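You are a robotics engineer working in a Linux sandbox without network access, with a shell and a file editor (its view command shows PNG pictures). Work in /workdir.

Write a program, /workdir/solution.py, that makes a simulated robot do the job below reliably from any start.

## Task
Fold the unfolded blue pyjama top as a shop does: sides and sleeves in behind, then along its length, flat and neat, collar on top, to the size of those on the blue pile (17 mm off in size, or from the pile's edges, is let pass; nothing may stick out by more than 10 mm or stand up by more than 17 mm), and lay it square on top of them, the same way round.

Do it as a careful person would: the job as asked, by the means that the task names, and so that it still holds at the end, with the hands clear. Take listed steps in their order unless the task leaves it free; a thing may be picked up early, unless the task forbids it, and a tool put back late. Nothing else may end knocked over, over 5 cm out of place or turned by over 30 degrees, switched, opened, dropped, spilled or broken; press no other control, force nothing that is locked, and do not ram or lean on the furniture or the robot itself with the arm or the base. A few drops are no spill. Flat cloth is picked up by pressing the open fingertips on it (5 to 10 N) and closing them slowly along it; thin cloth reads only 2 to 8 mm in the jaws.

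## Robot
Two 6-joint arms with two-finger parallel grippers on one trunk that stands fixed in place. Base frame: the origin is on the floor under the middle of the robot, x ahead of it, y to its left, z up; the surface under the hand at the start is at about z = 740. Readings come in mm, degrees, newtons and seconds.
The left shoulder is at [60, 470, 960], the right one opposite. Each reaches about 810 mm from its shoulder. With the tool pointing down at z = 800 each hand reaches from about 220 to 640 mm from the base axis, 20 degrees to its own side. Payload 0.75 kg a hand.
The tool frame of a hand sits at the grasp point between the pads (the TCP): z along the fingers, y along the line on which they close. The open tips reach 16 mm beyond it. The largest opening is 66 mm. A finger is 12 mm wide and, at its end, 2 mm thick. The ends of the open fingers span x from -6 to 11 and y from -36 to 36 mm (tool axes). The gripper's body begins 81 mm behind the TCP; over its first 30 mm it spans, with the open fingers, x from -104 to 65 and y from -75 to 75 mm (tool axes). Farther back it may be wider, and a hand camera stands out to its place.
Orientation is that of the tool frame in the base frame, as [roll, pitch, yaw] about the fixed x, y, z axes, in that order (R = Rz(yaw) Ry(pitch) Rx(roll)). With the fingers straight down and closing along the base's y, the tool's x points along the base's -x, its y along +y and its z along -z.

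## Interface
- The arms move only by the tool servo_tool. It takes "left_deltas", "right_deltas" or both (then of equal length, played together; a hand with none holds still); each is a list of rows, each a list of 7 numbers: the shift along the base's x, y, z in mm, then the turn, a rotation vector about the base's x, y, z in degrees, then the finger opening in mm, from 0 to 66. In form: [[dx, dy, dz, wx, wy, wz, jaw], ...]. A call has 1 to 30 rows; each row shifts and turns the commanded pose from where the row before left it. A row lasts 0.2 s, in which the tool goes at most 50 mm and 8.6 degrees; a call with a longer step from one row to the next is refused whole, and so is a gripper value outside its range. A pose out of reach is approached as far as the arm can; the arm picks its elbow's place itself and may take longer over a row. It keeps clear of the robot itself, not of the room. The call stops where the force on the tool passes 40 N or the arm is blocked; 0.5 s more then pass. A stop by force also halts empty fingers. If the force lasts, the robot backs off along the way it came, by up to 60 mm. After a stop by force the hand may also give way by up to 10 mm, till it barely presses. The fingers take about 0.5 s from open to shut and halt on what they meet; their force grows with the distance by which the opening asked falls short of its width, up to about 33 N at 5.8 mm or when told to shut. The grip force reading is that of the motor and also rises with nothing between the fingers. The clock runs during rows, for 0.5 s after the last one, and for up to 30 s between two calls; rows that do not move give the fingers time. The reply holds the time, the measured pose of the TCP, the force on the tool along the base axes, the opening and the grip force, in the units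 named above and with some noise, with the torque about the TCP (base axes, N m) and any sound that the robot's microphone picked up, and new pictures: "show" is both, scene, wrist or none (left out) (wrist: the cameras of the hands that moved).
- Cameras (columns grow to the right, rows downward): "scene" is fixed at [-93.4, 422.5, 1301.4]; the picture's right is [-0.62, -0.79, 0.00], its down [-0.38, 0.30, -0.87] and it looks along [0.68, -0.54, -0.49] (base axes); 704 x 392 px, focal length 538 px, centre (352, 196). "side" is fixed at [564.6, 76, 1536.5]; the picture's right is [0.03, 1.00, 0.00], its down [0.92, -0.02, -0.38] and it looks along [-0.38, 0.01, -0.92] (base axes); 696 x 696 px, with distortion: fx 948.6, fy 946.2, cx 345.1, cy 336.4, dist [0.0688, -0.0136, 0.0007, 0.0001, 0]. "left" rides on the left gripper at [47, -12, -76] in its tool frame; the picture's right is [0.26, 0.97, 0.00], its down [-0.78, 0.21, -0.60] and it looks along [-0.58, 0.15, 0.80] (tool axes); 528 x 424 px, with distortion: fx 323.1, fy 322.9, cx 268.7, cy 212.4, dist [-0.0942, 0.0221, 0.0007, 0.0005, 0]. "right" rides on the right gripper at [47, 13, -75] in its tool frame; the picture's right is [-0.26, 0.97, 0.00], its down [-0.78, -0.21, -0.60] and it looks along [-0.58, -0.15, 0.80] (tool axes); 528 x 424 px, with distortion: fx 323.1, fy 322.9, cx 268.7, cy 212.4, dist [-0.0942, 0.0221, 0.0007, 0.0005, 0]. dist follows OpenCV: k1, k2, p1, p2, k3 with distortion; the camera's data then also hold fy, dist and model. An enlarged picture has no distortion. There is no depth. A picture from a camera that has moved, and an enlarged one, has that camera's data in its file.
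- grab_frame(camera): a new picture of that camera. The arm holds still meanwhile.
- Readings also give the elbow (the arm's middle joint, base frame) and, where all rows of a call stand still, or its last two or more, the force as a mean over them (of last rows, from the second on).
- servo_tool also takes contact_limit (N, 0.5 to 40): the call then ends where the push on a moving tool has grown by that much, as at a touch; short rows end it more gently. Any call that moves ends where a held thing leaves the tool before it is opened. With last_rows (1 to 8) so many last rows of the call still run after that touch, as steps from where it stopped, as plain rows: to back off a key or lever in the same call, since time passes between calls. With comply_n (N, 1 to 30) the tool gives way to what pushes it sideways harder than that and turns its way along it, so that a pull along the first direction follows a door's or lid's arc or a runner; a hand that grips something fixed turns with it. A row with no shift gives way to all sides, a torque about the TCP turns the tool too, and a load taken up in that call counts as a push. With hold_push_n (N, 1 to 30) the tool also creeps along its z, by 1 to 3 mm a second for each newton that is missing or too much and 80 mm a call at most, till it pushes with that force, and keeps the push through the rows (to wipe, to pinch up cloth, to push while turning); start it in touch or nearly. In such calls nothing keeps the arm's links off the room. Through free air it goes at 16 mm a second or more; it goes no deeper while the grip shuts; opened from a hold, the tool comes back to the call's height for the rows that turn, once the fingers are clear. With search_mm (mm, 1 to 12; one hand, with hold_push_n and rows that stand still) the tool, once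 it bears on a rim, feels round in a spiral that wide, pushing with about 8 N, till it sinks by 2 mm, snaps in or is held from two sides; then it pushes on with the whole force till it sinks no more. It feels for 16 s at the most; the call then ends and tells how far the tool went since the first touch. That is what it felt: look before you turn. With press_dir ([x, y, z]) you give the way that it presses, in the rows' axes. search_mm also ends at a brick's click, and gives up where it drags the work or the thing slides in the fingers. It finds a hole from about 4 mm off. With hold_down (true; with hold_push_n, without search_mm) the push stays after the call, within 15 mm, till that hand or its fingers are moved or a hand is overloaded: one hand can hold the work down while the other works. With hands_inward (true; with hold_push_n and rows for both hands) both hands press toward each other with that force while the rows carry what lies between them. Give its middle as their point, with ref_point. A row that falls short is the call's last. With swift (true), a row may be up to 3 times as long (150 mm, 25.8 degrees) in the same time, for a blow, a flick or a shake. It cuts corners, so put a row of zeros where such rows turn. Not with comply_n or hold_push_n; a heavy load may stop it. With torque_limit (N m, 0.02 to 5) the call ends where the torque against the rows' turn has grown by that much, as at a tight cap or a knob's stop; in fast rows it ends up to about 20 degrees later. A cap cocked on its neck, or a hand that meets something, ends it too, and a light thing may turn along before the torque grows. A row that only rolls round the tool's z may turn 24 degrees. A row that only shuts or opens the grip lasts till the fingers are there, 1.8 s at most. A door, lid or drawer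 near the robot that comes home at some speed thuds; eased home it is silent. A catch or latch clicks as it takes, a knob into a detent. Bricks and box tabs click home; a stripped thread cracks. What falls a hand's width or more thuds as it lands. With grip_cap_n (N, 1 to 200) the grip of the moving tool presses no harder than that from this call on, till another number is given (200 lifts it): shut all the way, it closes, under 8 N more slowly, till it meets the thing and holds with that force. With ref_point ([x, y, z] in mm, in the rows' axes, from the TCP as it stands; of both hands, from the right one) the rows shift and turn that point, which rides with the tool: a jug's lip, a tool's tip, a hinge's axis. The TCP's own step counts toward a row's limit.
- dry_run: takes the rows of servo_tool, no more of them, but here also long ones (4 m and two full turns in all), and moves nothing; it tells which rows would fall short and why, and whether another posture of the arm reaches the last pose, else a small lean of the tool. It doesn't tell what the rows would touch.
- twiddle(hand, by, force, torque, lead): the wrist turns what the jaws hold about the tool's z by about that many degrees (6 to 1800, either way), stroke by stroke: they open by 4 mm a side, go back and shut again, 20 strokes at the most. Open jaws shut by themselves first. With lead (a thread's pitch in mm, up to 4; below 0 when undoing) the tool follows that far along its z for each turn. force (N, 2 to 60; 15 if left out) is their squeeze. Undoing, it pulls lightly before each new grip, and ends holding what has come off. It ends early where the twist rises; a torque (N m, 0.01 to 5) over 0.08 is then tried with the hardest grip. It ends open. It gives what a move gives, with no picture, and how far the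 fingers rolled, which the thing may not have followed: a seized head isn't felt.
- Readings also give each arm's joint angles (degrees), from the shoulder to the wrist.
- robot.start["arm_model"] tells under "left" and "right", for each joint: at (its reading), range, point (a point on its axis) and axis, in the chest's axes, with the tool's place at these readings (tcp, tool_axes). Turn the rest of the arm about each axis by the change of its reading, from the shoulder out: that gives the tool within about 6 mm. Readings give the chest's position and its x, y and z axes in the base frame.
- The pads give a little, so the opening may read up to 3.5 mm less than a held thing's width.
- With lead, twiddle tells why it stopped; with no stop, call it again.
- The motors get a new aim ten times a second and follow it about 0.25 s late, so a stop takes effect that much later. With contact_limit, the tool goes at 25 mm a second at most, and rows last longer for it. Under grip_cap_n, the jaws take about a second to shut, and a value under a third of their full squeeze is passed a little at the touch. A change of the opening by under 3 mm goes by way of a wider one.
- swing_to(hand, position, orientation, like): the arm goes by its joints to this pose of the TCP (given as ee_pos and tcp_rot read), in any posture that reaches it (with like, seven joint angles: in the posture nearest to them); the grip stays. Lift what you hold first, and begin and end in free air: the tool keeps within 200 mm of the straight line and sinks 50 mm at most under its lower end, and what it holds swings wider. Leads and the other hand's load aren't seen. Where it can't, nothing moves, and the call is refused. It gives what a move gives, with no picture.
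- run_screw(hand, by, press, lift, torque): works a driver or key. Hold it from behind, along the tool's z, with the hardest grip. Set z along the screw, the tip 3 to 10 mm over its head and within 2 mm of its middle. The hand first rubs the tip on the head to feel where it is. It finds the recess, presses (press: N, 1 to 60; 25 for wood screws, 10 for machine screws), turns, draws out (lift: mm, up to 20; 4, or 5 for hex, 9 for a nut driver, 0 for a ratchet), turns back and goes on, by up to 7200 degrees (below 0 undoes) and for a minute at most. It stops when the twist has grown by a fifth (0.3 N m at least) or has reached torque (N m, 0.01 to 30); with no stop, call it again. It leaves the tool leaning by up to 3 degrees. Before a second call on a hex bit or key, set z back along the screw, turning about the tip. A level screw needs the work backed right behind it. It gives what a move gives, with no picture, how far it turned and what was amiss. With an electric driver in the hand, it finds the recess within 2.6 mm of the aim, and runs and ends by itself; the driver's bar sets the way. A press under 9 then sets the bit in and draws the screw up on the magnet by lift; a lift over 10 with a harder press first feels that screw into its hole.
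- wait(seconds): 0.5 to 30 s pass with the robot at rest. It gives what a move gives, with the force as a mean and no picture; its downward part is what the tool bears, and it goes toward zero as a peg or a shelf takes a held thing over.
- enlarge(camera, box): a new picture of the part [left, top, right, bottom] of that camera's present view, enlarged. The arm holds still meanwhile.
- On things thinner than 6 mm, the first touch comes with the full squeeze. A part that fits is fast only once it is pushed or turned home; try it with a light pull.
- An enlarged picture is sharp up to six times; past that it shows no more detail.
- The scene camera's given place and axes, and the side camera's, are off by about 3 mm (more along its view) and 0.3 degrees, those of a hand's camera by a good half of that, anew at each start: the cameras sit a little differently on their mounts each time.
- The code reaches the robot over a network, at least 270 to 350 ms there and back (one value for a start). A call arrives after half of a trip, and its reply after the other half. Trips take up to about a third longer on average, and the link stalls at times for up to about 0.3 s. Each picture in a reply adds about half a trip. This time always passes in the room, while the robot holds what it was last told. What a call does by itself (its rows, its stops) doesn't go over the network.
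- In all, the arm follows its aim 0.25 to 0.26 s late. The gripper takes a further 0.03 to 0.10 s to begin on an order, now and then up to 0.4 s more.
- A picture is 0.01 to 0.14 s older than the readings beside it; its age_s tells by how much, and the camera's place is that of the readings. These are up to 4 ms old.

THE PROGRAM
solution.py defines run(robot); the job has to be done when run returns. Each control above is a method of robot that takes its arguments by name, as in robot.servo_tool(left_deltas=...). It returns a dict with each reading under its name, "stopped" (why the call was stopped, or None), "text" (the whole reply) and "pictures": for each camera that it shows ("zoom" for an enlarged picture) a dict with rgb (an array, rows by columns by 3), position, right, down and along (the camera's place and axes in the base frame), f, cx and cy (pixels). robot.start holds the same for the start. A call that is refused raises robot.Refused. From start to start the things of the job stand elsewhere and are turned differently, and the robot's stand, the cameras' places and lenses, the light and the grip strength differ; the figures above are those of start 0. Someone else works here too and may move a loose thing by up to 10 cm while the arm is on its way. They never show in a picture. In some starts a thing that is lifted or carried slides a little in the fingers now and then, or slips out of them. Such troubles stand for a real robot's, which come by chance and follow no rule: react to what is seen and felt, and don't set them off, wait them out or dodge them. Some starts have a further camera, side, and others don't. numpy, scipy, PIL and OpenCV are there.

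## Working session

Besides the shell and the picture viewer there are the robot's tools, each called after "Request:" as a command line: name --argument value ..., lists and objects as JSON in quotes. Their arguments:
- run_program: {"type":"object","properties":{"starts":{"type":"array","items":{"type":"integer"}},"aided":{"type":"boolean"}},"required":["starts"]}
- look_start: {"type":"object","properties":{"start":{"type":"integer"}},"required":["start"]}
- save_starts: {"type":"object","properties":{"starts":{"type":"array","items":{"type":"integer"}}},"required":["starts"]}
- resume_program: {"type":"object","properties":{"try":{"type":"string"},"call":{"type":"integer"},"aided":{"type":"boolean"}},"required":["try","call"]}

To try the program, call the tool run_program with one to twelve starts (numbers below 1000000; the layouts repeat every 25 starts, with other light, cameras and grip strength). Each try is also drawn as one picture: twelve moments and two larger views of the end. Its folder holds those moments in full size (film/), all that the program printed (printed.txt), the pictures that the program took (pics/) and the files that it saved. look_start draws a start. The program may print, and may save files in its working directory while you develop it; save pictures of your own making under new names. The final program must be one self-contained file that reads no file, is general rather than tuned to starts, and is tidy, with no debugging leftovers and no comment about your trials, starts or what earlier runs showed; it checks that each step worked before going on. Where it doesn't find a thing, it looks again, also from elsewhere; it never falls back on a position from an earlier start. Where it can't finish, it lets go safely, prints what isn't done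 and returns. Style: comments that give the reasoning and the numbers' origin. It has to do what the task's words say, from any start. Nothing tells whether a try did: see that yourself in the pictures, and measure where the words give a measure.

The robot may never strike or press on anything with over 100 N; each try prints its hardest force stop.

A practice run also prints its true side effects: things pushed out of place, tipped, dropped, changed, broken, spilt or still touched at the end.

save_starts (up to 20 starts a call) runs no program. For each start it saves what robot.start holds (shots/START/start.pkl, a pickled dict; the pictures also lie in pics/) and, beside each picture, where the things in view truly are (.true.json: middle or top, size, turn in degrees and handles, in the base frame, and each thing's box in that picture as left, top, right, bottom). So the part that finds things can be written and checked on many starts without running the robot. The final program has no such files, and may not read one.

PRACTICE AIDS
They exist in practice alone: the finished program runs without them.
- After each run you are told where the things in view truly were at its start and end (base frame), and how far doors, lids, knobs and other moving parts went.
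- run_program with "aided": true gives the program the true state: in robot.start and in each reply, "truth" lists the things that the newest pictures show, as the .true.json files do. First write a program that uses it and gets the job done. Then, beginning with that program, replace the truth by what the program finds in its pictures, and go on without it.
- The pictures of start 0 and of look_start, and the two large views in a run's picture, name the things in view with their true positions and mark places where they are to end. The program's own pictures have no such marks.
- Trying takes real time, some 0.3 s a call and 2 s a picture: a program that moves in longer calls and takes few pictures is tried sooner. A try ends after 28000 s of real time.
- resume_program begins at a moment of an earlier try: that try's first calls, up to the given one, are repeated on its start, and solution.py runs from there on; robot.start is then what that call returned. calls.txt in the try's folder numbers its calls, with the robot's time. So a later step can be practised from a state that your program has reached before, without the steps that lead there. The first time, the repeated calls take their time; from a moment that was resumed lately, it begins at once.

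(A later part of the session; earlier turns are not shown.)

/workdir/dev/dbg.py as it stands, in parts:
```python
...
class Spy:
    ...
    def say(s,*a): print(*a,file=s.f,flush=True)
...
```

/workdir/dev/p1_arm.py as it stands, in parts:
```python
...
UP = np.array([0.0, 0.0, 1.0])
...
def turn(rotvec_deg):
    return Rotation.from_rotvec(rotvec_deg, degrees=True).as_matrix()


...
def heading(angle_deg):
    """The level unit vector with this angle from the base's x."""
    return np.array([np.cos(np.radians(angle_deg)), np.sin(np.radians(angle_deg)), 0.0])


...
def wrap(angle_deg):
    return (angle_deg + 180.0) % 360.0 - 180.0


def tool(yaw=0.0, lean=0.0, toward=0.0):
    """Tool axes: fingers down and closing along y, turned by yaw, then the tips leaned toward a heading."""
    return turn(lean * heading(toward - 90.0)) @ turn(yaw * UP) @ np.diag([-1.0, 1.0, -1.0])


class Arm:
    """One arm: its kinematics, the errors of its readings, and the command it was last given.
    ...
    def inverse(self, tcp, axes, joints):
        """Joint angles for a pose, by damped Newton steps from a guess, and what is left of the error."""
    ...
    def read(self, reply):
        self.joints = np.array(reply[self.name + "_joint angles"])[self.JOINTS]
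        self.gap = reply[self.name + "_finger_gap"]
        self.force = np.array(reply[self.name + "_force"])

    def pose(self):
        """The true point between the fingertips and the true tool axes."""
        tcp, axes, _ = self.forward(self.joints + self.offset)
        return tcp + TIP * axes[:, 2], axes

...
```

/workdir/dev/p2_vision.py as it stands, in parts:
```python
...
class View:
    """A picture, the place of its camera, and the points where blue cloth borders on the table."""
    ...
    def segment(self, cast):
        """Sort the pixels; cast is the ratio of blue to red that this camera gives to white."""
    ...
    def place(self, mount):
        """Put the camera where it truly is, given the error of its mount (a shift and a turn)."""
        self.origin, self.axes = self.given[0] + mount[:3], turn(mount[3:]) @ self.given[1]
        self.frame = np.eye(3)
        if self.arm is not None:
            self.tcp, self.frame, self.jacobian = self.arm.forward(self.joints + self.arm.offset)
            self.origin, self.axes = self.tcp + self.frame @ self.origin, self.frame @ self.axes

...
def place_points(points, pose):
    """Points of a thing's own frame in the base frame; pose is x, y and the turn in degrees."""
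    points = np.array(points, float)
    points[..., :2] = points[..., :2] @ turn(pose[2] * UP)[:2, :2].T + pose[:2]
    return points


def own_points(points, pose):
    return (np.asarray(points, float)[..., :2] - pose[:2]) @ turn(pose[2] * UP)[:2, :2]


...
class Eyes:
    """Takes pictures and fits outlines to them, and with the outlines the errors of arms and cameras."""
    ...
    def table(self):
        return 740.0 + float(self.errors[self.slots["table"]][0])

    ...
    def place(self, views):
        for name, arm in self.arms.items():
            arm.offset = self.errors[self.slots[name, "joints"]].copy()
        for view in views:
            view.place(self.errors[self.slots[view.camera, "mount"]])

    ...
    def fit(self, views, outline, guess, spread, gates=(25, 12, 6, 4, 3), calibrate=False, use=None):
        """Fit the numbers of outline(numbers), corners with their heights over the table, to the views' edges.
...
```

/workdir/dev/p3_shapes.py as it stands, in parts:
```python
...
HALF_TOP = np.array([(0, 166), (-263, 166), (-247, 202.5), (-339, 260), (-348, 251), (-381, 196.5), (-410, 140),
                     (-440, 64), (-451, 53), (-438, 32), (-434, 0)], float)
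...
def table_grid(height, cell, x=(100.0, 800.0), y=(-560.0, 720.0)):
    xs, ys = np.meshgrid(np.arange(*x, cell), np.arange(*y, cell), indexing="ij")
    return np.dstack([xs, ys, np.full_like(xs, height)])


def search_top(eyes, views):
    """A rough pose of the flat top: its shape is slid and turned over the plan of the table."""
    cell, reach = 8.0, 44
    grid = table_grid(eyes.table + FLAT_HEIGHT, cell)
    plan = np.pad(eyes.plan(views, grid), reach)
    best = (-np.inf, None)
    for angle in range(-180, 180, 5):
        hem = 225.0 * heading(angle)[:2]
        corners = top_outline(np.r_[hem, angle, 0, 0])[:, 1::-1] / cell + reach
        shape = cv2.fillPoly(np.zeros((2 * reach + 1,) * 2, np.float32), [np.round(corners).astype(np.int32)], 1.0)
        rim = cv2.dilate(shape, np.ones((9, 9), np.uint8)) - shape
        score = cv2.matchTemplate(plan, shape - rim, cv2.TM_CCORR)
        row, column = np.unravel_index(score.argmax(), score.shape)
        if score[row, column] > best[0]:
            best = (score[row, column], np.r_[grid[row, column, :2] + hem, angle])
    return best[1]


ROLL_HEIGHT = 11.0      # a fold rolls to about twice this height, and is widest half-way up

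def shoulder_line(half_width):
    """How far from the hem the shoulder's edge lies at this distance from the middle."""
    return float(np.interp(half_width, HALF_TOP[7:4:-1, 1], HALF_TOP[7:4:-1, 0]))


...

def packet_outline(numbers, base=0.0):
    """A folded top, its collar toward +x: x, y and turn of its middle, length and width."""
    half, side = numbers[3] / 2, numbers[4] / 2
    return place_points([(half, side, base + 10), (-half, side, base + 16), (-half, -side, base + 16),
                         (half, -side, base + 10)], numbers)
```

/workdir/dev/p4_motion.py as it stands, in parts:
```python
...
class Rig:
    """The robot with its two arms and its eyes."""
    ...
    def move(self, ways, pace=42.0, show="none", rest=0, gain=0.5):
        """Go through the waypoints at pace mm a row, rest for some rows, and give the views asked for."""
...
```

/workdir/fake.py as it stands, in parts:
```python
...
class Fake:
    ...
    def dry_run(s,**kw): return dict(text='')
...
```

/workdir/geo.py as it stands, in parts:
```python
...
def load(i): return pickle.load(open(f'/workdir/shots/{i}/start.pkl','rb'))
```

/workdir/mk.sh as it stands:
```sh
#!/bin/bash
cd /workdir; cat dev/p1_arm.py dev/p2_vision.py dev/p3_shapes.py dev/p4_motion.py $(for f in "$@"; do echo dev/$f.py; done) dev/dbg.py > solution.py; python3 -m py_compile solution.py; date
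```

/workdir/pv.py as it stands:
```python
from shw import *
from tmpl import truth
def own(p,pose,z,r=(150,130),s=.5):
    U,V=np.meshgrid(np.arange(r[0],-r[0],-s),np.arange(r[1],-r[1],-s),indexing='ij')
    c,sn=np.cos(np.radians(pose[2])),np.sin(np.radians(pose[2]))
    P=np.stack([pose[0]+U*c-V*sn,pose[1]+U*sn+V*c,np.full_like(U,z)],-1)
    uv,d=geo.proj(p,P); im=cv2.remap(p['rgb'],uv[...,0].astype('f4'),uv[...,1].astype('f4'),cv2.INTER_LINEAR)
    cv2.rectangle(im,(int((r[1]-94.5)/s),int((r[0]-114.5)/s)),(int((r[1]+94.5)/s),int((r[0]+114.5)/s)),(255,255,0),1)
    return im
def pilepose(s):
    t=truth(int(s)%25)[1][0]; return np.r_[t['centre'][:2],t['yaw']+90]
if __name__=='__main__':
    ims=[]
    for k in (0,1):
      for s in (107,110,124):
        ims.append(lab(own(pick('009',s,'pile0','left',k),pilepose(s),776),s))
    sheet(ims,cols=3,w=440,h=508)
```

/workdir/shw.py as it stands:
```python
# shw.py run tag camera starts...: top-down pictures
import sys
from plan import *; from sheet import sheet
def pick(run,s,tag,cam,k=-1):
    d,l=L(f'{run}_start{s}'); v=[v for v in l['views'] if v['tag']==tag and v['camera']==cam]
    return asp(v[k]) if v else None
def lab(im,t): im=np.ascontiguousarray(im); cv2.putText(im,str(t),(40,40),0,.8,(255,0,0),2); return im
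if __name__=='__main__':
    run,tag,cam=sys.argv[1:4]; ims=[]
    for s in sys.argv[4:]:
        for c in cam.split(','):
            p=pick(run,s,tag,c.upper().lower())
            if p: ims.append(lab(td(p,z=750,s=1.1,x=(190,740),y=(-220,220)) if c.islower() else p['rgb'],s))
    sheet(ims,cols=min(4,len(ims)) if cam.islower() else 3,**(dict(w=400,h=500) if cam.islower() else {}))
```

View /workdir/pics/a.png

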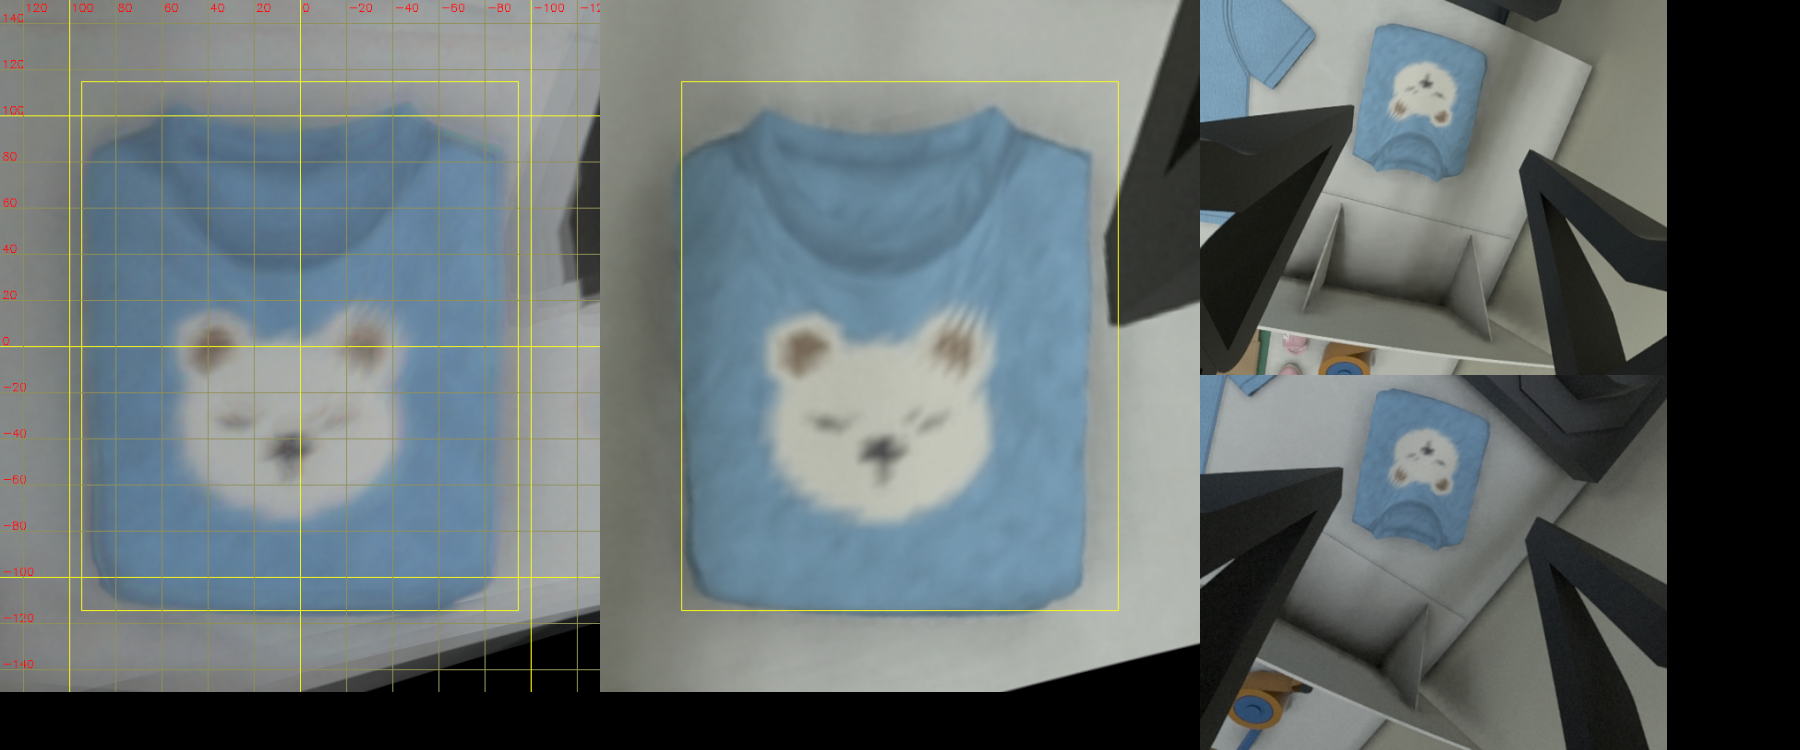

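View /workdir/runs/011_start120/film.png

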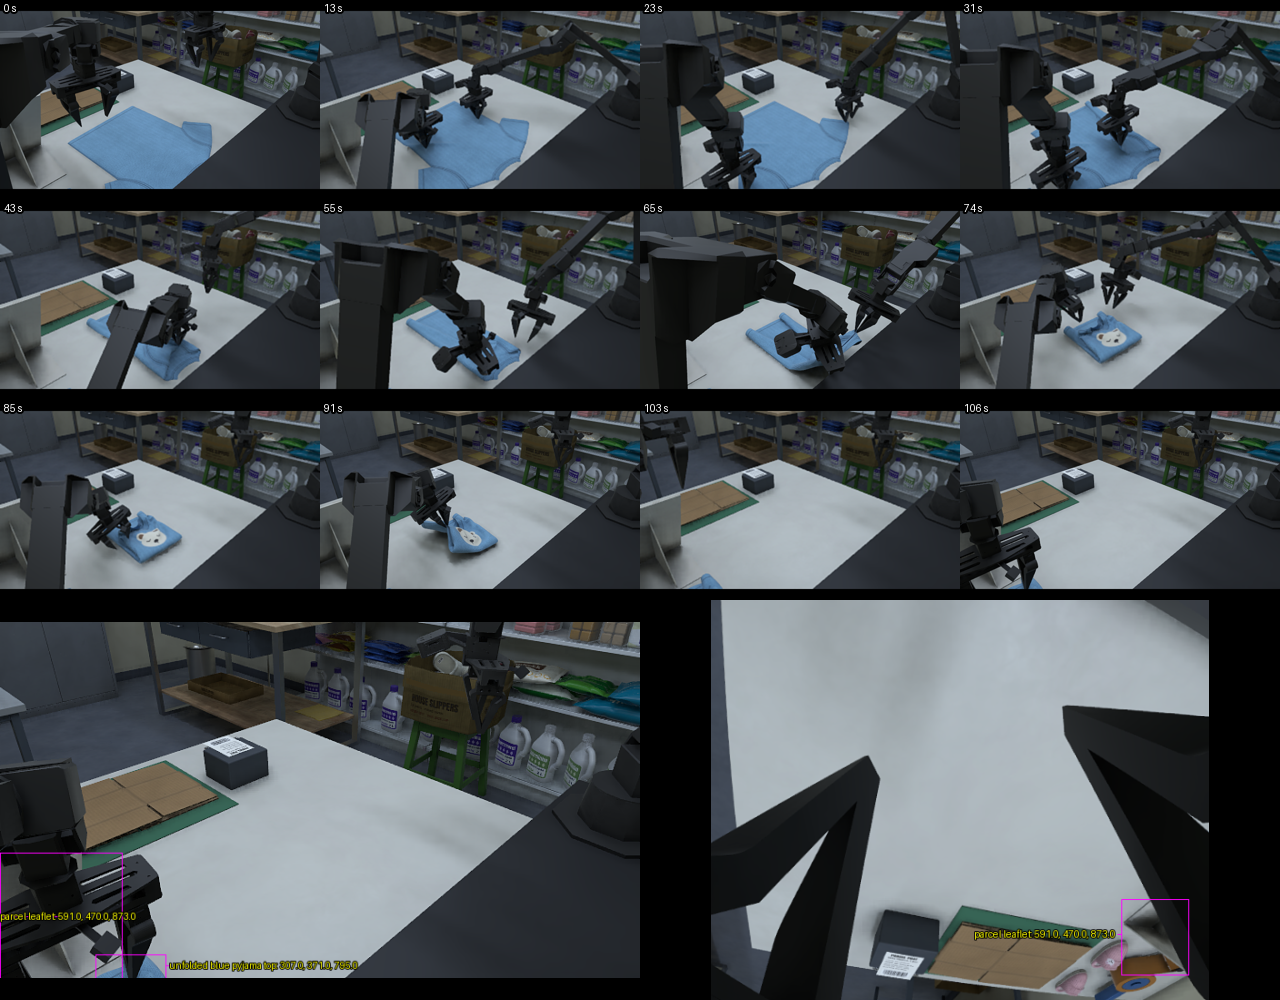

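```bash
cd /workdir; python3 - <<'E'
s=open('dev/p3_shapes.py').read()
i=s.index('def packet_outline')
s=s[:i]+'''def packet_outline(numbers, base=0.0):
    """A folded top, its collar toward +x: x, y and turn of its middle, length and width."""
    end, side = numbers[3] / 2, numbers[4] / 2
    tip = HALF_TOP[:, 0].min()
    half = np.array([(end + tip - u, v, 14.0) for u, v in HALF_TOP[:6:-1]]
                    + [(end + tip - shoulder_line(side), side, 18.0), (-end + 12, side, 18.0), (-end, side - 25, 16.0)])
    return place_points(np.vstack([half, half[:0:-1] * [1, -1, 1]]) + base * UP, numbers)


PILE_HEIGHT = 42.0      # two folded tops


def pile_outline(numbers):
    """The upper top of the pile. It is pressed flat, and so is widest 8 mm under its top."""
    return packet_outline(numbers) * [1, 1, 0] + (PILE_HEIGHT - 8.0) * UP
'''
old=s[s.index('def search_top'):s.index('ROLL_HEIGHT =')]
new='''def search(eyes, views, outline, ignore=None):
    """A rough pose of an outline: it is slid and turned over the plan of the table.

    Cloth counts for a pose just inside the outline and against it just outside; the
    middle is left out, as a print may be white. Cloth within the polygon ignore is left out too.
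    """
    cell, reach, band = 8.0, 44, np.ones((9, 9), np.uint8)
    grid = table_grid(eyes.table + outline[:, 2].mean(), cell)
    plan = eyes.plan(views, grid)
    if ignore is not None:
        cv2.fillPoly(plan, [np.round((ignore[:, :2] - grid[0, 0, :2]) / cell)[:, ::-1].astype(np.int32)], 0.0)
    plan, middle = np.pad(plan, reach), (outline.max(axis=0) + outline.min(axis=0)) / 2
    best = (-np.inf, None)
    for angle in range(-180, 180, 5):
        origin = -place_points(middle, [0, 0, angle])[:2]
        corners = place_points(outline, [*origin, angle])[:, 1::-1] / cell + reach
        shape = cv2.fillPoly(np.zeros((2 * reach + 1,) * 2, np.float32), [np.round(corners).astype(np.int32)], 1.0)
        score = cv2.matchTemplate(plan, 2 * shape - cv2.erode(shape, band) - cv2.dilate(shape, band), cv2.TM_CCORR)
        row, column = np.unravel_index(score.argmax(), score.shape)
        if score[row, column] > best[0]:
            best = (score[row, column], np.r_[grid[row, column, :2] + origin, angle])
    return best[1]


def coverage(outline, matched):
    """The share of an outline's length along which edge points were found."""
    ends = np.roll(outline, -1, axis=0)
    marks = np.vstack([np.linspace(a, b, int(np.linalg.norm(b - a) / 5.0) + 1, endpoint=False)
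                       for a, b in zip(outline, ends)])
    if len(matched) == 0:
        return 0.0
    return float((np.linalg.norm(marks[:, None, :2] - matched[:, :2], axis=2).min(axis=1) < 8.0).mean())


'''
s=s.replace(old,new)
open('dev/p3_shapes.py','w').write(s)
E
cat > off.py <<'E'
# offline: rebuild Eyes and Views from a run's log
import pickle,numpy as np,glob,sys
g={}
exec(''.join(open(f'/workdir/dev/{f}.py').read() for f in ('p1_arm','p2_vision','p3_shapes','p4_motion')),g)
globals().update({k:v for k,v in g.items() if not k.startswith('__')})
np.set_printoptions(precision=1,suppress=True,linewidth=200)
class Log:
    def __init__(s,run,start):
        s.l=pickle.load(open(f'/workdir/runs/{run}_start{start}/log.pkl','rb')); st=pickle.load(open(f'/workdir/shots/{int(start)%25}/start.pkl','rb'))
        s.arms={h:Arm(h,st) for h in('left','right')}; s.eyes=Eyes(st,s.arms); s.eyes.cast=s.l['cast']
    def views(s,tag,cams=None):
        out=[]
        for v in s.l['views']:
            if v['tag']==tag and (cams is None or v['camera'] in cams):
                w=View.__new__(View); w.camera=v['camera']; w.arm=None; w.rgb=v['rgb']; w.lens=v['lens']; w.dist=v['dist']; w.given=(v['origin'],v['axes']); w.n=v['n']
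                w.segment(s.eyes.cast[w.camera]); out.append(w)
                if (w.camera,'mount') not in s.eyes.slots: s.eyes.slots[w.camera,'mount']=s.eyes.slots['scene','mount']
        s.eyes.errors[s.eyes.slots['table']]=s.l['errors'][-1]
        s.eyes.place(out); return out
    def truth(s,tag,name='unf',k=-1):
        return [t for n,g_,t in s.l['truths'] if g_==tag and t['name'].startswith(name)][k]
E
cat > t_pile.py <<'E'
from off import *
from pv import pilepose
for d in sorted(glob.glob('runs/009_start*')):
    s=d.split('start')[1]; L=Log('009',s); V=L.views('pile0'); t=pilepose(s)
    for W in (V[:1],V):
        g0=search(L.eyes,W,pile_outline(np.r_[0,0,0,222,182]))
        res=[]
        for h in (0,180):
            n,sd,m=L.eyes.fit(W,pile_outline,np.r_[g0+[0,0,h],222,182],[20,20,8,8,8],gates=(25,15,10,6,4,3))
            res.append((coverage(pile_outline(n),m),n,m[:,3].std()))
        c,n,e=max(res,key=lambda r:r[0])
        print(s,len(W),'cov',[round(r[0],2) for r in res],'err',own_points(n,t),round(wrap(n[2]-t[2]),1),n[3:],round(e,1),end=' || ')
    print()
E
python3 t_pile.py
```

```text
100 1 cov [0.86, 0.8] err [-3.7  6.5] -0.6 [224.  174.9] 1.3 || 100 9 cov [0.99, 0.9] err [-5.2  6.7] -0.5 [218.1 176.3] 1.5 || 
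101 1 cov [0.86, 0.85] err [-2.   4.9] -0.3 [225.9 177.3] 1.3 || 101 9 cov [0.99, 0.88] err [-3.5  5.2] -0.1 [221.1 180.4] 1.5 || 
102 1 cov [0.88, 0.84] err [-0.8 -0.4] -0.4 [225.4 176.7] 1.3 || 102 9 cov [1.0, 0.93] err [0.1 1.4] 0.1 [220.9 178.3] 1.6 || 
107 1 cov [0.85, 0.83] err [5.4 0.2] -0.8 [224.8 175.9] 1.2 || 107 9 cov [0.98, 0.89] err [3.8 0.2] -1.0 [219.5 176.8] 1.4 || 
110 1 cov [0.87, 0.85] err [-3.1  1.4] -1.0 [225.  176.6] 1.3 || 110 9 cov [0.99, 0.94] err [-1.7  2. ] -0.4 [220.3 177.8] 1.6 || 
114 1 cov [0.87, 0.86] err [-5.9 -1.2] -0.5 [224.9 176.3] 1.2 || 114 9 cov [1.0, 0.87] err [-6.4 -1.2] 0.1 [220.3 177.8] 1.7 || 
118 1 cov [0.86, 0.84] err [-1.1  0.8] -0.3 [224.9 176.2] 1.3 || 118 9 cov [0.99, 0.88] err [-1.2  1.4] 0.1 [219.5 178.1] 1.5 || 
120 1 cov [0.87, 0.84] err [3.5 1. ] -1.0 [224.7 176.2] 1.3 || 120 9 cov [0.91, 0.8] err [0.7 0.7] -0.9 [221.2 179.4] 1.5 || 
123 1 cov [0.81, 0.79] err [-2.4  4.2] -0.4 [224.5 175.5] 1.4 || 123 9 cov [0.97, 0.8] err [-3.4  4. ] -0.2 [219.3 178.2] 1.6 || 
124 1 cov [0.87, 0.81] err [-5.   2.5] -0.5 [224.4 176.1] 1.2 || 124 9 cov [1.0, 0.91] err [-6.9  2.2] -0.4 [219.7 177.5] 1.4 || 
```

```bash
cd /workdir; cat > dev/t1.py <<'E'

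def hand(a,yaw,pitch,twist,lean): return turn(pitch*heading(yaw-90))@tool(yaw+a.side*(90-twist),lean,yaw-a.side*90)
def main(robot):
    rig=Rig(robot)
    for x,z,pitch,twist,lean in ((265,800,7,25,19),(265,800,7,25,15),(265,800,4,25,23),(205,870,18,25,19),(205,870,10,25,24),(350,945,10,8,24),(540,820,0,-25,30),(540,820,-10,-25,35)):
        rig.move({a:[(np.array([x,a.side*105.,z]),hand(a,0,pitch,twist,lean),0)] for a in rig.arms})
        r=robot.dry_run(**{a.name+'_deltas':[[0,-a.side*5,0,0,0,0,0]]*14 for a in rig.arms})
        SPY.say('POSE',x,z,pitch,twist,lean,rig.left.joints,rig.left.command[0]+16*rig.left.command[1][:,2],r['text'][:420].replace('\n',' '))
E
./mk.sh t1
```

```text
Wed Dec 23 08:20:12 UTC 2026
```

Request:
run_program --starts '[107]'

```text
start 107: the program ran to its end; ended at 16 s after 16 calls; force stops 0; side effects: parcel leaflet is still touched; picture: runs/012_start107/film.png
truly, at the start (base frame, mm): unfolded blue pyjama top middle [420.0, -24.0, 742.0], its own corners (two of the hem, then the upper outer ends) [[613.0, 186.0, 742.0], [681.0, -140.0, 742.0], [359.0, -295.0, 743.0], [256.0, 200.0, 743.0]], the middle of its top edge [221.0, -65.0, 742.0], 100% lying open; folded blue pyjama top middle [326.0, 400.0, 771.0], turned -75.0 degrees; folded blue pyjama top middle [325.0, 409.0, 750.0], turned -78.0 degrees
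truly, at the end (base frame, mm): unfolded blue pyjama top middle [420.0, -24.0, 742.0], its own corners (two of the hem, then the upper outer ends) [[613.0, 186.0, 742.0], [681.0, -140.0, 742.0], [359.0, -295.0, 743.0], [256.0, 200.0, 743.0]], the middle of its top edge [221.0, -65.0, 742.0], 100% lying open; small brown box back top flap middle [822.0, 142.0, 754.0], turned to 0.0 degrees (shut 90.0, open 0.0); small brown box right top flap middle [826.0, 170.0, 747.0], turned to -0.0 degrees (shut 90.0, open 0.0); small brown box left top flap middle [826.0, -30.0, 751.0], turned to 0.0 degrees (shut 90.0, open 0.0); small brown box front top flap middle [822.0, -2.0, 745.0], turned to 0.0 degrees (shut 90.0, open 0.0); label feeder middle [859.0, -205.0, 777.0], turned 90.0 degrees; pink baby slipper middle [815.0, 315.0, 763.0], turned -86.0 degrees; address label middle [885.0, -205.0, 815.0], turned 90.0 degrees; folded blue pyjama top middle [326.0, 400.0, 771.0], turned -75.0 degrees; parcel leaflet middle [593.0, 472.0, 873.0], turned 90.0 degrees; folded blue pyjama top middle [325.0, 409.0, 750.0], turned -78.0 degrees; small brown box back wall middle [915.0, 142.0, 754.0], turned to 178.0 degrees (shut 90.0, open 0.0); small brown box left wall middle [915.0, -30.0, 751.0], turned to 2.0 degrees (shut 90.0, open 0.0); small brown box middle [915.0, -2.0, 745.0], turned 90.0 degrees
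truly, parts that move: small brown box back top flap turns from 90 (shut) to 0 (open) degrees: 0 at the start, 0 to 0 on the way, 0 at the end; small brown box right top flap turns from 90 (shut) to 0 (open) degrees: -0 at the start, -0 to -0 on the way, -0 at the end; small brown box left top flap turns from 90 (shut) to 0 (open) degrees: 0 at the start, 0 to 0 on the way, 0 at the end; small brown box front top flap turns from 90 (shut) to 0 (open) degrees: 0 at the start, 0 to 0 on the way, 0 at the end; small brown box back wall turns from 90 (shut) to 0 (open) degrees: 178 at the start, 178 to 178 on the way, 178 at the end; small brown box left wall turns from 90 (shut) to 0 (open) degrees: 2 at the start, 2 to 2 on the way, 2 at the end
```

```bash
cd /workdir; cut -c1-560 runs/012_start107/log.txt | grep -v '^#'
```

```text
POSE 265 800 7 25 19 [ 59.1  17.  121.9   7.8  22.6 116.3] [261.2 109.1 790.9] every row is in reach
POSE 265 800 7 25 15 [ 60.2  18.4 118.6   2.4  26.7 122.4] [265.2 101.2 794.7] every row is in reach
POSE 265 800 4 25 23 [ 55.9  17.4 122.7  26.   20.5  97.2] [270.6 101.3 806.8] every row is in reach
POSE 205 870 18 25 19 [ 74.3   3.6 126.2 -21.6  30.  153.1] [202.6 103.6 873.4] every row is in reach
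POSE 205 870 10 25 24 [ 68.6   1.7 128.2  -1.4  24.2 132.4] [207.5 101.  877.3] every row is in reach
POSE 350 945 10 8 24 [ 47.    7.7 104.1  14.3  44.3 118. ] [354.5  98.2 942.9] every row is in reach
POSE 540 820 0 -25 30 [ 27.9  48.7  62.9  32.   57.3 127.3] [545.3 102.3 816.8] every row is in reach
POSE 540 820 -10 -25 35 [ 25.4  54.4  53.1  38.5  68.8 129.7] [544.8 101.6 819.5] every row is in reach
```

```bash
cd /workdir; cat > dev/t1.py <<'E'

def hand(a,yaw,pitch,twist,lean): return turn(pitch*heading(yaw-90))@tool(yaw+a.side*(90-twist),lean,yaw-a.side*90)
def main(robot):
    rig=Rig(robot)
    for x,z,pitch,twist,lean in ((265,800,7,25,19),(265,800,7,25,15),(350,900,10,0,19),(480,820,0,-25,19)):
        out=[]
        for y in (95,75,68,61,54,47,40):
            try: rig.move({a:[(np.array([x,a.side*y,z]),hand(a,0,pitch,twist,lean),0)] for a in rig.arms},gain=.8 if y>70 else 0)
            except Trouble as e: out.append(str(e)); break
            out.append((y,round(float(rig.left.pose()[0][1]-rig.right.pose()[0][1])/2,1),round(float(rig.left.force[1]),1)))
            if out[-1][1]>y+9 and y<70: break
        SPY.say('POSE',x,z,pitch,twist,lean,out,robot.last['text'][:200].replace('\n',' '))
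        rig.move({a:[(np.array([x,a.side*100,z]),hand(a,0,pitch,twist,lean),0)] for a in rig.arms},gain=0)
E
./mk.sh t1
```

```text
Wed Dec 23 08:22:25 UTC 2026
```

Request:
run_program --starts '[107]' --aided true

```text
start 107: the program ran to its end; ended at 38 s after 32 calls; force stops 0; side effects: none; picture: runs/013_start107/film.png
truly, at the start (base frame, mm): unfolded blue pyjama top middle [420.0, -24.0, 742.0], its own corners (two of the hem, then the upper outer ends) [[613.0, 186.0, 742.0], [681.0, -140.0, 742.0], [359.0, -295.0, 743.0], [256.0, 200.0, 743.0]], the middle of its top edge [221.0, -65.0, 742.0], 100% lying open; folded blue pyjama top middle [326.0, 400.0, 771.0], turned -75.0 degrees; folded blue pyjama top middle [325.0, 409.0, 750.0], turned -78.0 degrees
truly, at the end (base frame, mm): unfolded blue pyjama top middle [420.0, -24.0, 742.0], its own corners (two of the hem, then the upper outer ends) [[613.0, 186.0, 742.0], [681.0, -140.0, 742.0], [359.0, -295.0, 743.0], [256.0, 200.0, 743.0]], the middle of its top edge [221.0, -65.0, 742.0], 100% lying open; folded blue pyjama top middle [326.0, 400.0, 771.0], turned -75.0 degrees; folded blue pyjama top middle [325.0, 409.0, 750.0], turned -78.0 degrees; small brown box back top flap middle [822.0, 142.0, 754.0], turned to 0.0 degrees (shut 90.0, open 0.0); small brown box right top flap middle [826.0, 170.0, 747.0], turned to -0.0 degrees (shut 90.0, open 0.0); small brown box left top flap middle [826.0, -30.0, 751.0], turned to 0.0 degrees (shut 90.0, open 0.0); small brown box front top flap middle [822.0, -2.0, 745.0], turned to 0.0 degrees (shut 90.0, open 0.0); parcel leaflet middle [591.0, 470.0, 873.0], turned 90.0 degrees; label feeder middle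 [859.0, -205.0, 777.0], turned 90.0 degrees; pink baby slipper middle [815.0, 315.0, 763.0], turned -86.0 degrees; address label middle [885.0, -205.0, 815.0], turned 90.0 degrees; small brown box back wall middle [915.0, 142.0, 754.0], turned to 178.0 degrees (shut 90.0, open 0.0)
truly, parts that move: small brown box back top flap turns from 90 (shut) to 0 (open) degrees: 0 at the start, 0 to 0 on the way, 0 at the end; small brown box left top flap turns from 90 (shut) to 0 (open) degrees: 0 at the start, 0 to 0 on the way, 0 at the end; small brown box right top flap turns from 90 (shut) to 0 (open) degrees: -0 at the start, -0 to -0 on the way, -0 at the end; small brown box front top flap turns from 90 (shut) to 0 (open) degrees: 0 at the start, 0 to 0 on the way, 0 at the end; small brown box back wall turns from 90 (shut) to 0 (open) degrees: 178 at the start, 178 to 178 on the way, 178 at the end; small brown box left wall turns from 90 (shut) to 0 (open) degrees: 2 at the start, 2 to 2 on the way, 2 at the end
```

```bash
cd /workdir; cut -c1-460 runs/013_start107/log.txt | grep -v '^#' | grep -v truth
```

```text
POSE 265 800 7 25 19 [(95, 100.6, -0.6), (75, 76.1, 2.7), (68, 67.9, 2.3), (61, 60.7, 2.9), (54, 53.8, 2.5), (47, 47.1, 3.2), (40, 40.0, 4.9)] time_s: 9.0 left_ee_pos: [264.1, 45.4, 813.4] left_tcp_rot: [-165.3, -14.2, -118.0] left_force: [-1.1, 4.9, 0.9] left_wrist_torque: [-0.13, -0.01, 0.01] left_finger_gap: 0.0 left_gripper_force: 23.0 l
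POSE 265 800 7 25 15 [(95, 94.2, 1.7), (75, 75.6, 2.6), (68, 68.2, 2.9), (61, 60.7, 3.5), (54, 53.7, 3.4), (47, 47.2, 2.7), (40, 42.0, 7.3)] time_s: 17.6 left_ee_pos: [262.9, 45.9, 812.8] left_tcp_rot: [-167.5, -10.2, -117.3] left_force: [-1.3, 7.3, 0.6] left_wrist_torque: [-0.49, -0.05, -0.12] left_finger_gap: 0.0 left_gripper_force: 23.0
POSE 350 900 10 0 19 [(95, 91.6, 0.0), (75, 75.0, 2.0), (68, 67.5, 3.6), (61, 60.4, 3.7), (54, 53.5, 3.1), (47, 46.7, 3.7), (40, 39.8, 3.0)] time_s: 26.8 left_ee_pos: [346.9, 44.7, 913.4] left_tcp_rot: [-169.7, -18.5, -93.2] left_force: [-1.5, 3.0, 0.1] left_wrist_torque: [-0.06, -0.03, -0.02] left_finger_gap: 0.0 left_gripper_force: 22.9 
POSE 480 820 0 -25 19 [(95, 95.5, 2.0), (75, 74.3, 3.6), (68, 68.3, 4.4), (61, 61.3, 3.5), (54, 53.7, 4.2), (47, 46.6, 4.0), (40, 40.0, 3.3)] time_s: 36.4 left_ee_pos: [480.0, 45.3, 834.9] left_tcp_rot: [171.4, -17.2, -64.0] left_force: [-4.6, 3.3, 0.6] left_wrist_torque: [-0.11, -0.04, 0.01] left_finger_gap: 0.0 left_gripper_force: 22.8 le
```

```bash
cd /workdir; cat > dev/t1.py <<'E'

def main(robot):
    rig=Rig(robot); rng=np.random.default_rng(robot.num)
    now={a:np.array([330,a.side*180,950.]) for a in rig.arms}; ori={a:np.zeros(3) for a in rig.arms}
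    for i in range(70):
        ways={}
        for a in rig.arms:
            while True:
                big=i%3==0
                p=now[a]+rng.normal(size=3)*(130 if big else 35); o=ori[a]+rng.normal(size=3)*(20 if big else 3)
                if not(240<p[0]<520 and 90<a.side*p[1]<(470 if p[0]<400 else 130) and 830<p[2]<1020): continue
                if not(-30<o[0]<110 and -3<o[1]<25 and abs(o[2])<15): continue
                R=turn([0,-o[2],0])@tool(a.side*o[0],o[1],-a.side*90)
                if np.linalg.norm(p-216*R[:,2]-a.shoulder)>590: continue
                q,e=a.inverse(p-16*R[:,2],R,a.joints)
                if e>1 or q[4]<20 or abs(q[5])>160: continue
                break
            now[a],ori[a]=p,o; ways[a]=[(p,R,20)]
        try: rig.move(ways,gain=0,rest=i%2)
        except Trouble as e: SPY.say(e); break
E
./mk.sh t1
```

```text
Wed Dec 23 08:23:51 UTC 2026
```

Request:
run_program --starts '[207,218,223,214]' --aided true

```text
start 207: the program ran to its end; ended at 111 s after 70 calls; force stops 0; side effects: none; picture: runs/014_start207/film.png
truly, at the start (base frame, mm): unfolded blue pyjama top middle [420.0, -24.0, 742.0], its own corners (two of the hem, then the upper outer ends) [[613.0, 186.0, 742.0], [680.0, -141.0, 742.0], [359.0, -295.0, 743.0], [256.0, 199.0, 743.0]], the middle of its top edge [221.0, -65.0, 742.0], 100% lying open; folded blue pyjama top middle [326.0, 400.0, 771.0], turned -75.0 degrees; folded blue pyjama top middle [325.0, 409.0, 750.0], turned -78.0 degrees; parcel leaflet middle [591.0, 470.0, 873.0], turned 90.0 degrees
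truly, at the end (base frame, mm): unfolded blue pyjama top middle [420.0, -24.0, 742.0], its own corners (two of the hem, then the upper outer ends) [[613.0, 186.0, 742.0], [680.0, -141.0, 742.0], [359.0, -295.0, 743.0], [256.0, 199.0, 743.0]], the middle of its top edge [221.0, -65.0, 742.0], 100% lying open; folded blue pyjama top middle [326.0, 400.0, 771.0], turned -75.0 degrees; folded blue pyjama top middle [325.0, 409.0, 750.0], turned -78.0 degrees; parcel leaflet middle [591.0, 470.0, 873.0], turned 90.0 degrees
truly, parts that move: small brown box left top flap turns from 90 (shut) to 0 (open) degrees: 0 at the start, 0 to 0 on the way, 0 at the end; small brown box front top flap turns from 90 (shut) to 0 (open) degrees: 0 at the start, 0 to 0 on the way, 0 at the end

start 218: the program ran to its end; ended at 115 s after 70 calls; force stops 0; side effects: none; picture: runs/014_start218/film.png
truly, at the start (base frame, mm): unfolded blue pyjama top middle [432.0, -21.0, 742.0], its own corners (two of the hem, then the upper outer ends) [[661.0, 148.0, 742.0], [665.0, -185.0, 742.0], [322.0, -274.0, 742.0], [314.0, 230.0, 743.0]], the middle of its top edge [229.0, -24.0, 742.0], 100% lying open; folded blue pyjama top middle [344.0, 369.0, 771.0], turned -88.0 degrees; folded blue pyjama top middle [343.0, 373.0, 750.0], turned -90.0 degrees; parcel leaflet middle [591.0, 470.0, 873.0], turned 90.0 degrees
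truly, at the end (base frame, mm): unfolded blue pyjama top middle [432.0, -21.0, 742.0], its own corners (two of the hem, then the upper outer ends) [[661.0, 148.0, 742.0], [665.0, -185.0, 742.0], [322.0, -274.0, 742.0], [314.0, 230.0, 743.0]], the middle of its top edge [229.0, -24.0, 742.0], 100% lying open; folded blue pyjama top middle [344.0, 369.0, 771.0], turned -88.0 degrees; folded blue pyjama top middle [343.0, 373.0, 750.0], turned -90.0 degrees; parcel leaflet middle [591.0, 470.0, 873.0], turned 90.0 degrees; small brown box back top flap middle [822.0, 142.0, 754.0], turned to 0.0 degrees (shut 90.0, open 0.0); small brown box right top flap middle [826.0, 170.0, 747.0], turned to -0.0 degrees (shut 90.0, open 0.0); small brown box front top flap middle [822.0, -3.0, 745.0], turned to 0.0 degrees (shut 90.0, open 0.0)
truly, parts that move: small brown box left top flap turns from 90 (shut) to 0 (open) degrees: 0 at the start, 0 to 0 on the way, 0 at the end; small brown box front top flap turns from 90 (shut) to 0 (open) degrees: 0 at the start, 0 to 0 on the way, 0 at the end; small brown box back top flap turns from 90 (shut) to 0 (open) degrees: 0 at the start, 0 to 0 on the way, 0 at the end; small brown box right top flap turns from 90 (shut) to 0 (open) degrees: -0 at the start, -0 to -0 on the way, -0 at the end

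start 223: the program ran to its end; ended at 109 s after 70 calls; force stops 0; side effects: none; picture: runs/014_start223/film.png
truly, at the start (base frame, mm): unfolded blue pyjama top middle [445.0, -57.0, 742.0], its own corners (two of the hem, then the upper outer ends) [[656.0, 135.0, 742.0], [694.0, -196.0, 742.0], [359.0, -321.0, 743.0], [302.0, 181.0, 743.0]], the middle of its top edge [243.0, -80.0, 742.0], 100% lying open; folded blue pyjama top middle [355.0, 349.0, 771.0], turned -87.0 degrees; folded blue pyjama top middle [354.0, 354.0, 750.0], turned -90.0 degrees
truly, at the end (base frame, mm): unfolded blue pyjama top middle [445.0, -57.0, 742.0], its own corners (two of the hem, then the upper outer ends) [[656.0, 135.0, 742.0], [694.0, -196.0, 742.0], [359.0, -321.0, 743.0], [302.0, 181.0, 743.0]], the middle of its top edge [243.0, -80.0, 742.0], 100% lying open; folded blue pyjama top middle [355.0, 349.0, 771.0], turned -87.0 degrees; folded blue pyjama top middle [354.0, 354.0, 750.0], turned -90.0 degrees; parcel leaflet middle [641.0, 420.0, 873.0], turned 90.0 degrees
truly, parts that move: small brown box back top flap turns from 90 (shut) to 0 (open) degrees: 0 at the start, 0 to 0 on the way, 0 at the end

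start 214: the program ran to its end; ended at 117 s after 70 calls; force stops 0; side effects: none; picture: runs/014_start214/film.png
truly, at the start (base frame, mm): unfolded blue pyjama top middle [474.0, -83.0, 742.0], its own corners (two of the hem, then the upper outer ends) [[715.0, 70.0, 742.0], [695.0, -262.0, 742.0], [345.0, -328.0, 743.0], [374.0, 176.0, 743.0]], the middle of its top edge [271.0, -71.0, 742.0], 100% lying open; folded blue pyjama top middle [348.0, 359.0, 771.0], turned -86.0 degrees; folded blue pyjama top middle [349.0, 364.0, 750.0], turned -88.0 degrees
truly, at the end (base frame, mm): unfolded blue pyjama top middle [474.0, -83.0, 742.0], its own corners (two of the hem, then the upper outer ends) [[715.0, 70.0, 742.0], [695.0, -262.0, 742.0], [345.0, -328.0, 743.0], [374.0, 176.0, 743.0]], the middle of its top edge [271.0, -71.0, 742.0], 100% lying open; folded blue pyjama top middle [348.0, 359.0, 771.0], turned -86.0 degrees; folded blue pyjama top middle [349.0, 364.0, 750.0], turned -88.0 degrees; parcel leaflet middle [641.0, 420.0, 873.0], turned 90.0 degrees
truly, parts that move: small brown box left top flap turns from 90 (shut) to 0 (open) degrees: 0 at the start, 0 to 0 on the way, 0 at the end; small brown box front top flap turns from 90 (shut) to 0 (open) degrees: 0 at the start, 0 to 0 on the way, 0 at the end
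```

```bash
cd /workdir; cat > jf4.py <<'E'
import pickle,numpy as np,glob,matplotlib
E
cat > jf4.py <<'E'
import pickle,numpy as np,glob,cv2
np.set_printoptions(precision=2,suppress=True,linewidth=200)
img=np.full((900,1500,3),255,np.uint8); col=[(255,0,0),(0,150,0),(0,0,255),(0,0,0)]
for k,d in enumerate(sorted(glob.glob('runs/014*'))):
    J=pickle.load(open(d+'/log.pkl','rb'))['joints']
    for arm in('left','right'):
        R=[r for r in J if r['arm']==arm]; m=np.array([r['qc']-r['q'] for r in R]); dr=np.array([r['drag'] for r in R]); lever=np.degrees(np.array([r['J'][2] for r in R]))
        out=[]
        for j in range(6):
            A=np.c_[np.ones(len(R)),dr[:,j]]; c=np.linalg.lstsq(A,m[:,j],rcond=None)[0]; out.append('%5.2f %5.2f (%.2f)'%(*c,(m[:,j]-A@c).std()))
            for i in range(len(R)):
                x=i*4 if j in(0,) else (lever[i,j]+(650 if j in(1,2) else 250))*(.7 if j in(1,2) else 1)
                cv2.circle(img,(int(j%3*500+x),int(j//3*450+225-m[i,j]*(90 if j<3 else 200))),3,col[k],-1 if dr[i,j]>0 else 1)
        print(d[-3:],arm[0],' | '.join(out))
for j in range(6): cv2.rectangle(img,(j%3*500,j//3*450),(j%3*500+500,j//3*450+225),(150,150,150),1)
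cv2.imwrite('pics/a.png',img)
E
python3 jf4.py
```

```text
207 l  0.05  0.16 (0.29) |  0.47  0.92 (0.39) | -0.25  0.46 (0.40) |  0.18  0.18 (0.48) | -0.24  0.27 (0.42) | -0.37  0.08 (0.54)
207 r -0.54  0.15 (0.37) | -0.04  1.06 (0.66) |  0.56  0.58 (0.51) |  1.17  0.29 (0.74) | -1.05  0.26 (0.55) | -1.30  0.22 (0.83)
214 l -0.34  0.26 (0.42) |  0.31  0.93 (0.45) |  0.17  0.55 (0.51) |  0.79  0.13 (0.61) | -0.62  0.21 (0.54) | -1.00  0.17 (0.64)
214 r -0.20  0.10 (0.33) |  0.30  0.80 (0.45) | -0.11  0.53 (0.40) |  0.63  0.10 (0.76) | -0.39  0.39 (0.44) | -0.80  0.13 (0.83)
218 l -0.34  0.22 (0.28) |  0.26  0.89 (0.38) | -0.31  0.63 (0.46) |  0.79  0.17 (0.43) | -0.07  0.37 (0.46) | -0.84  0.18 (0.50)
218 r -0.11  0.04 (0.53) |  0.52  0.85 (0.67) | -0.11  0.55 (0.54) |  0.33  0.12 (0.81) | -0.66  0.43 (0.59) | -0.43  0.11 (0.90)
223 l  0.11  0.22 (0.45) |  0.47  0.85 (0.48) | -0.12  0.48 (0.54) | -0.18  0.41 (0.73) | -0.52  0.34 (0.57) | -0.05  0.34 (0.84)
223 r -0.71  0.24 (0.28) |  0.37  0.70 (0.68) |  0.34  0.49 (0.46) |  1.46  0.19 (0.67) | -0.96  0.30 (0.62) | -1.67  0.26 (0.83)
```

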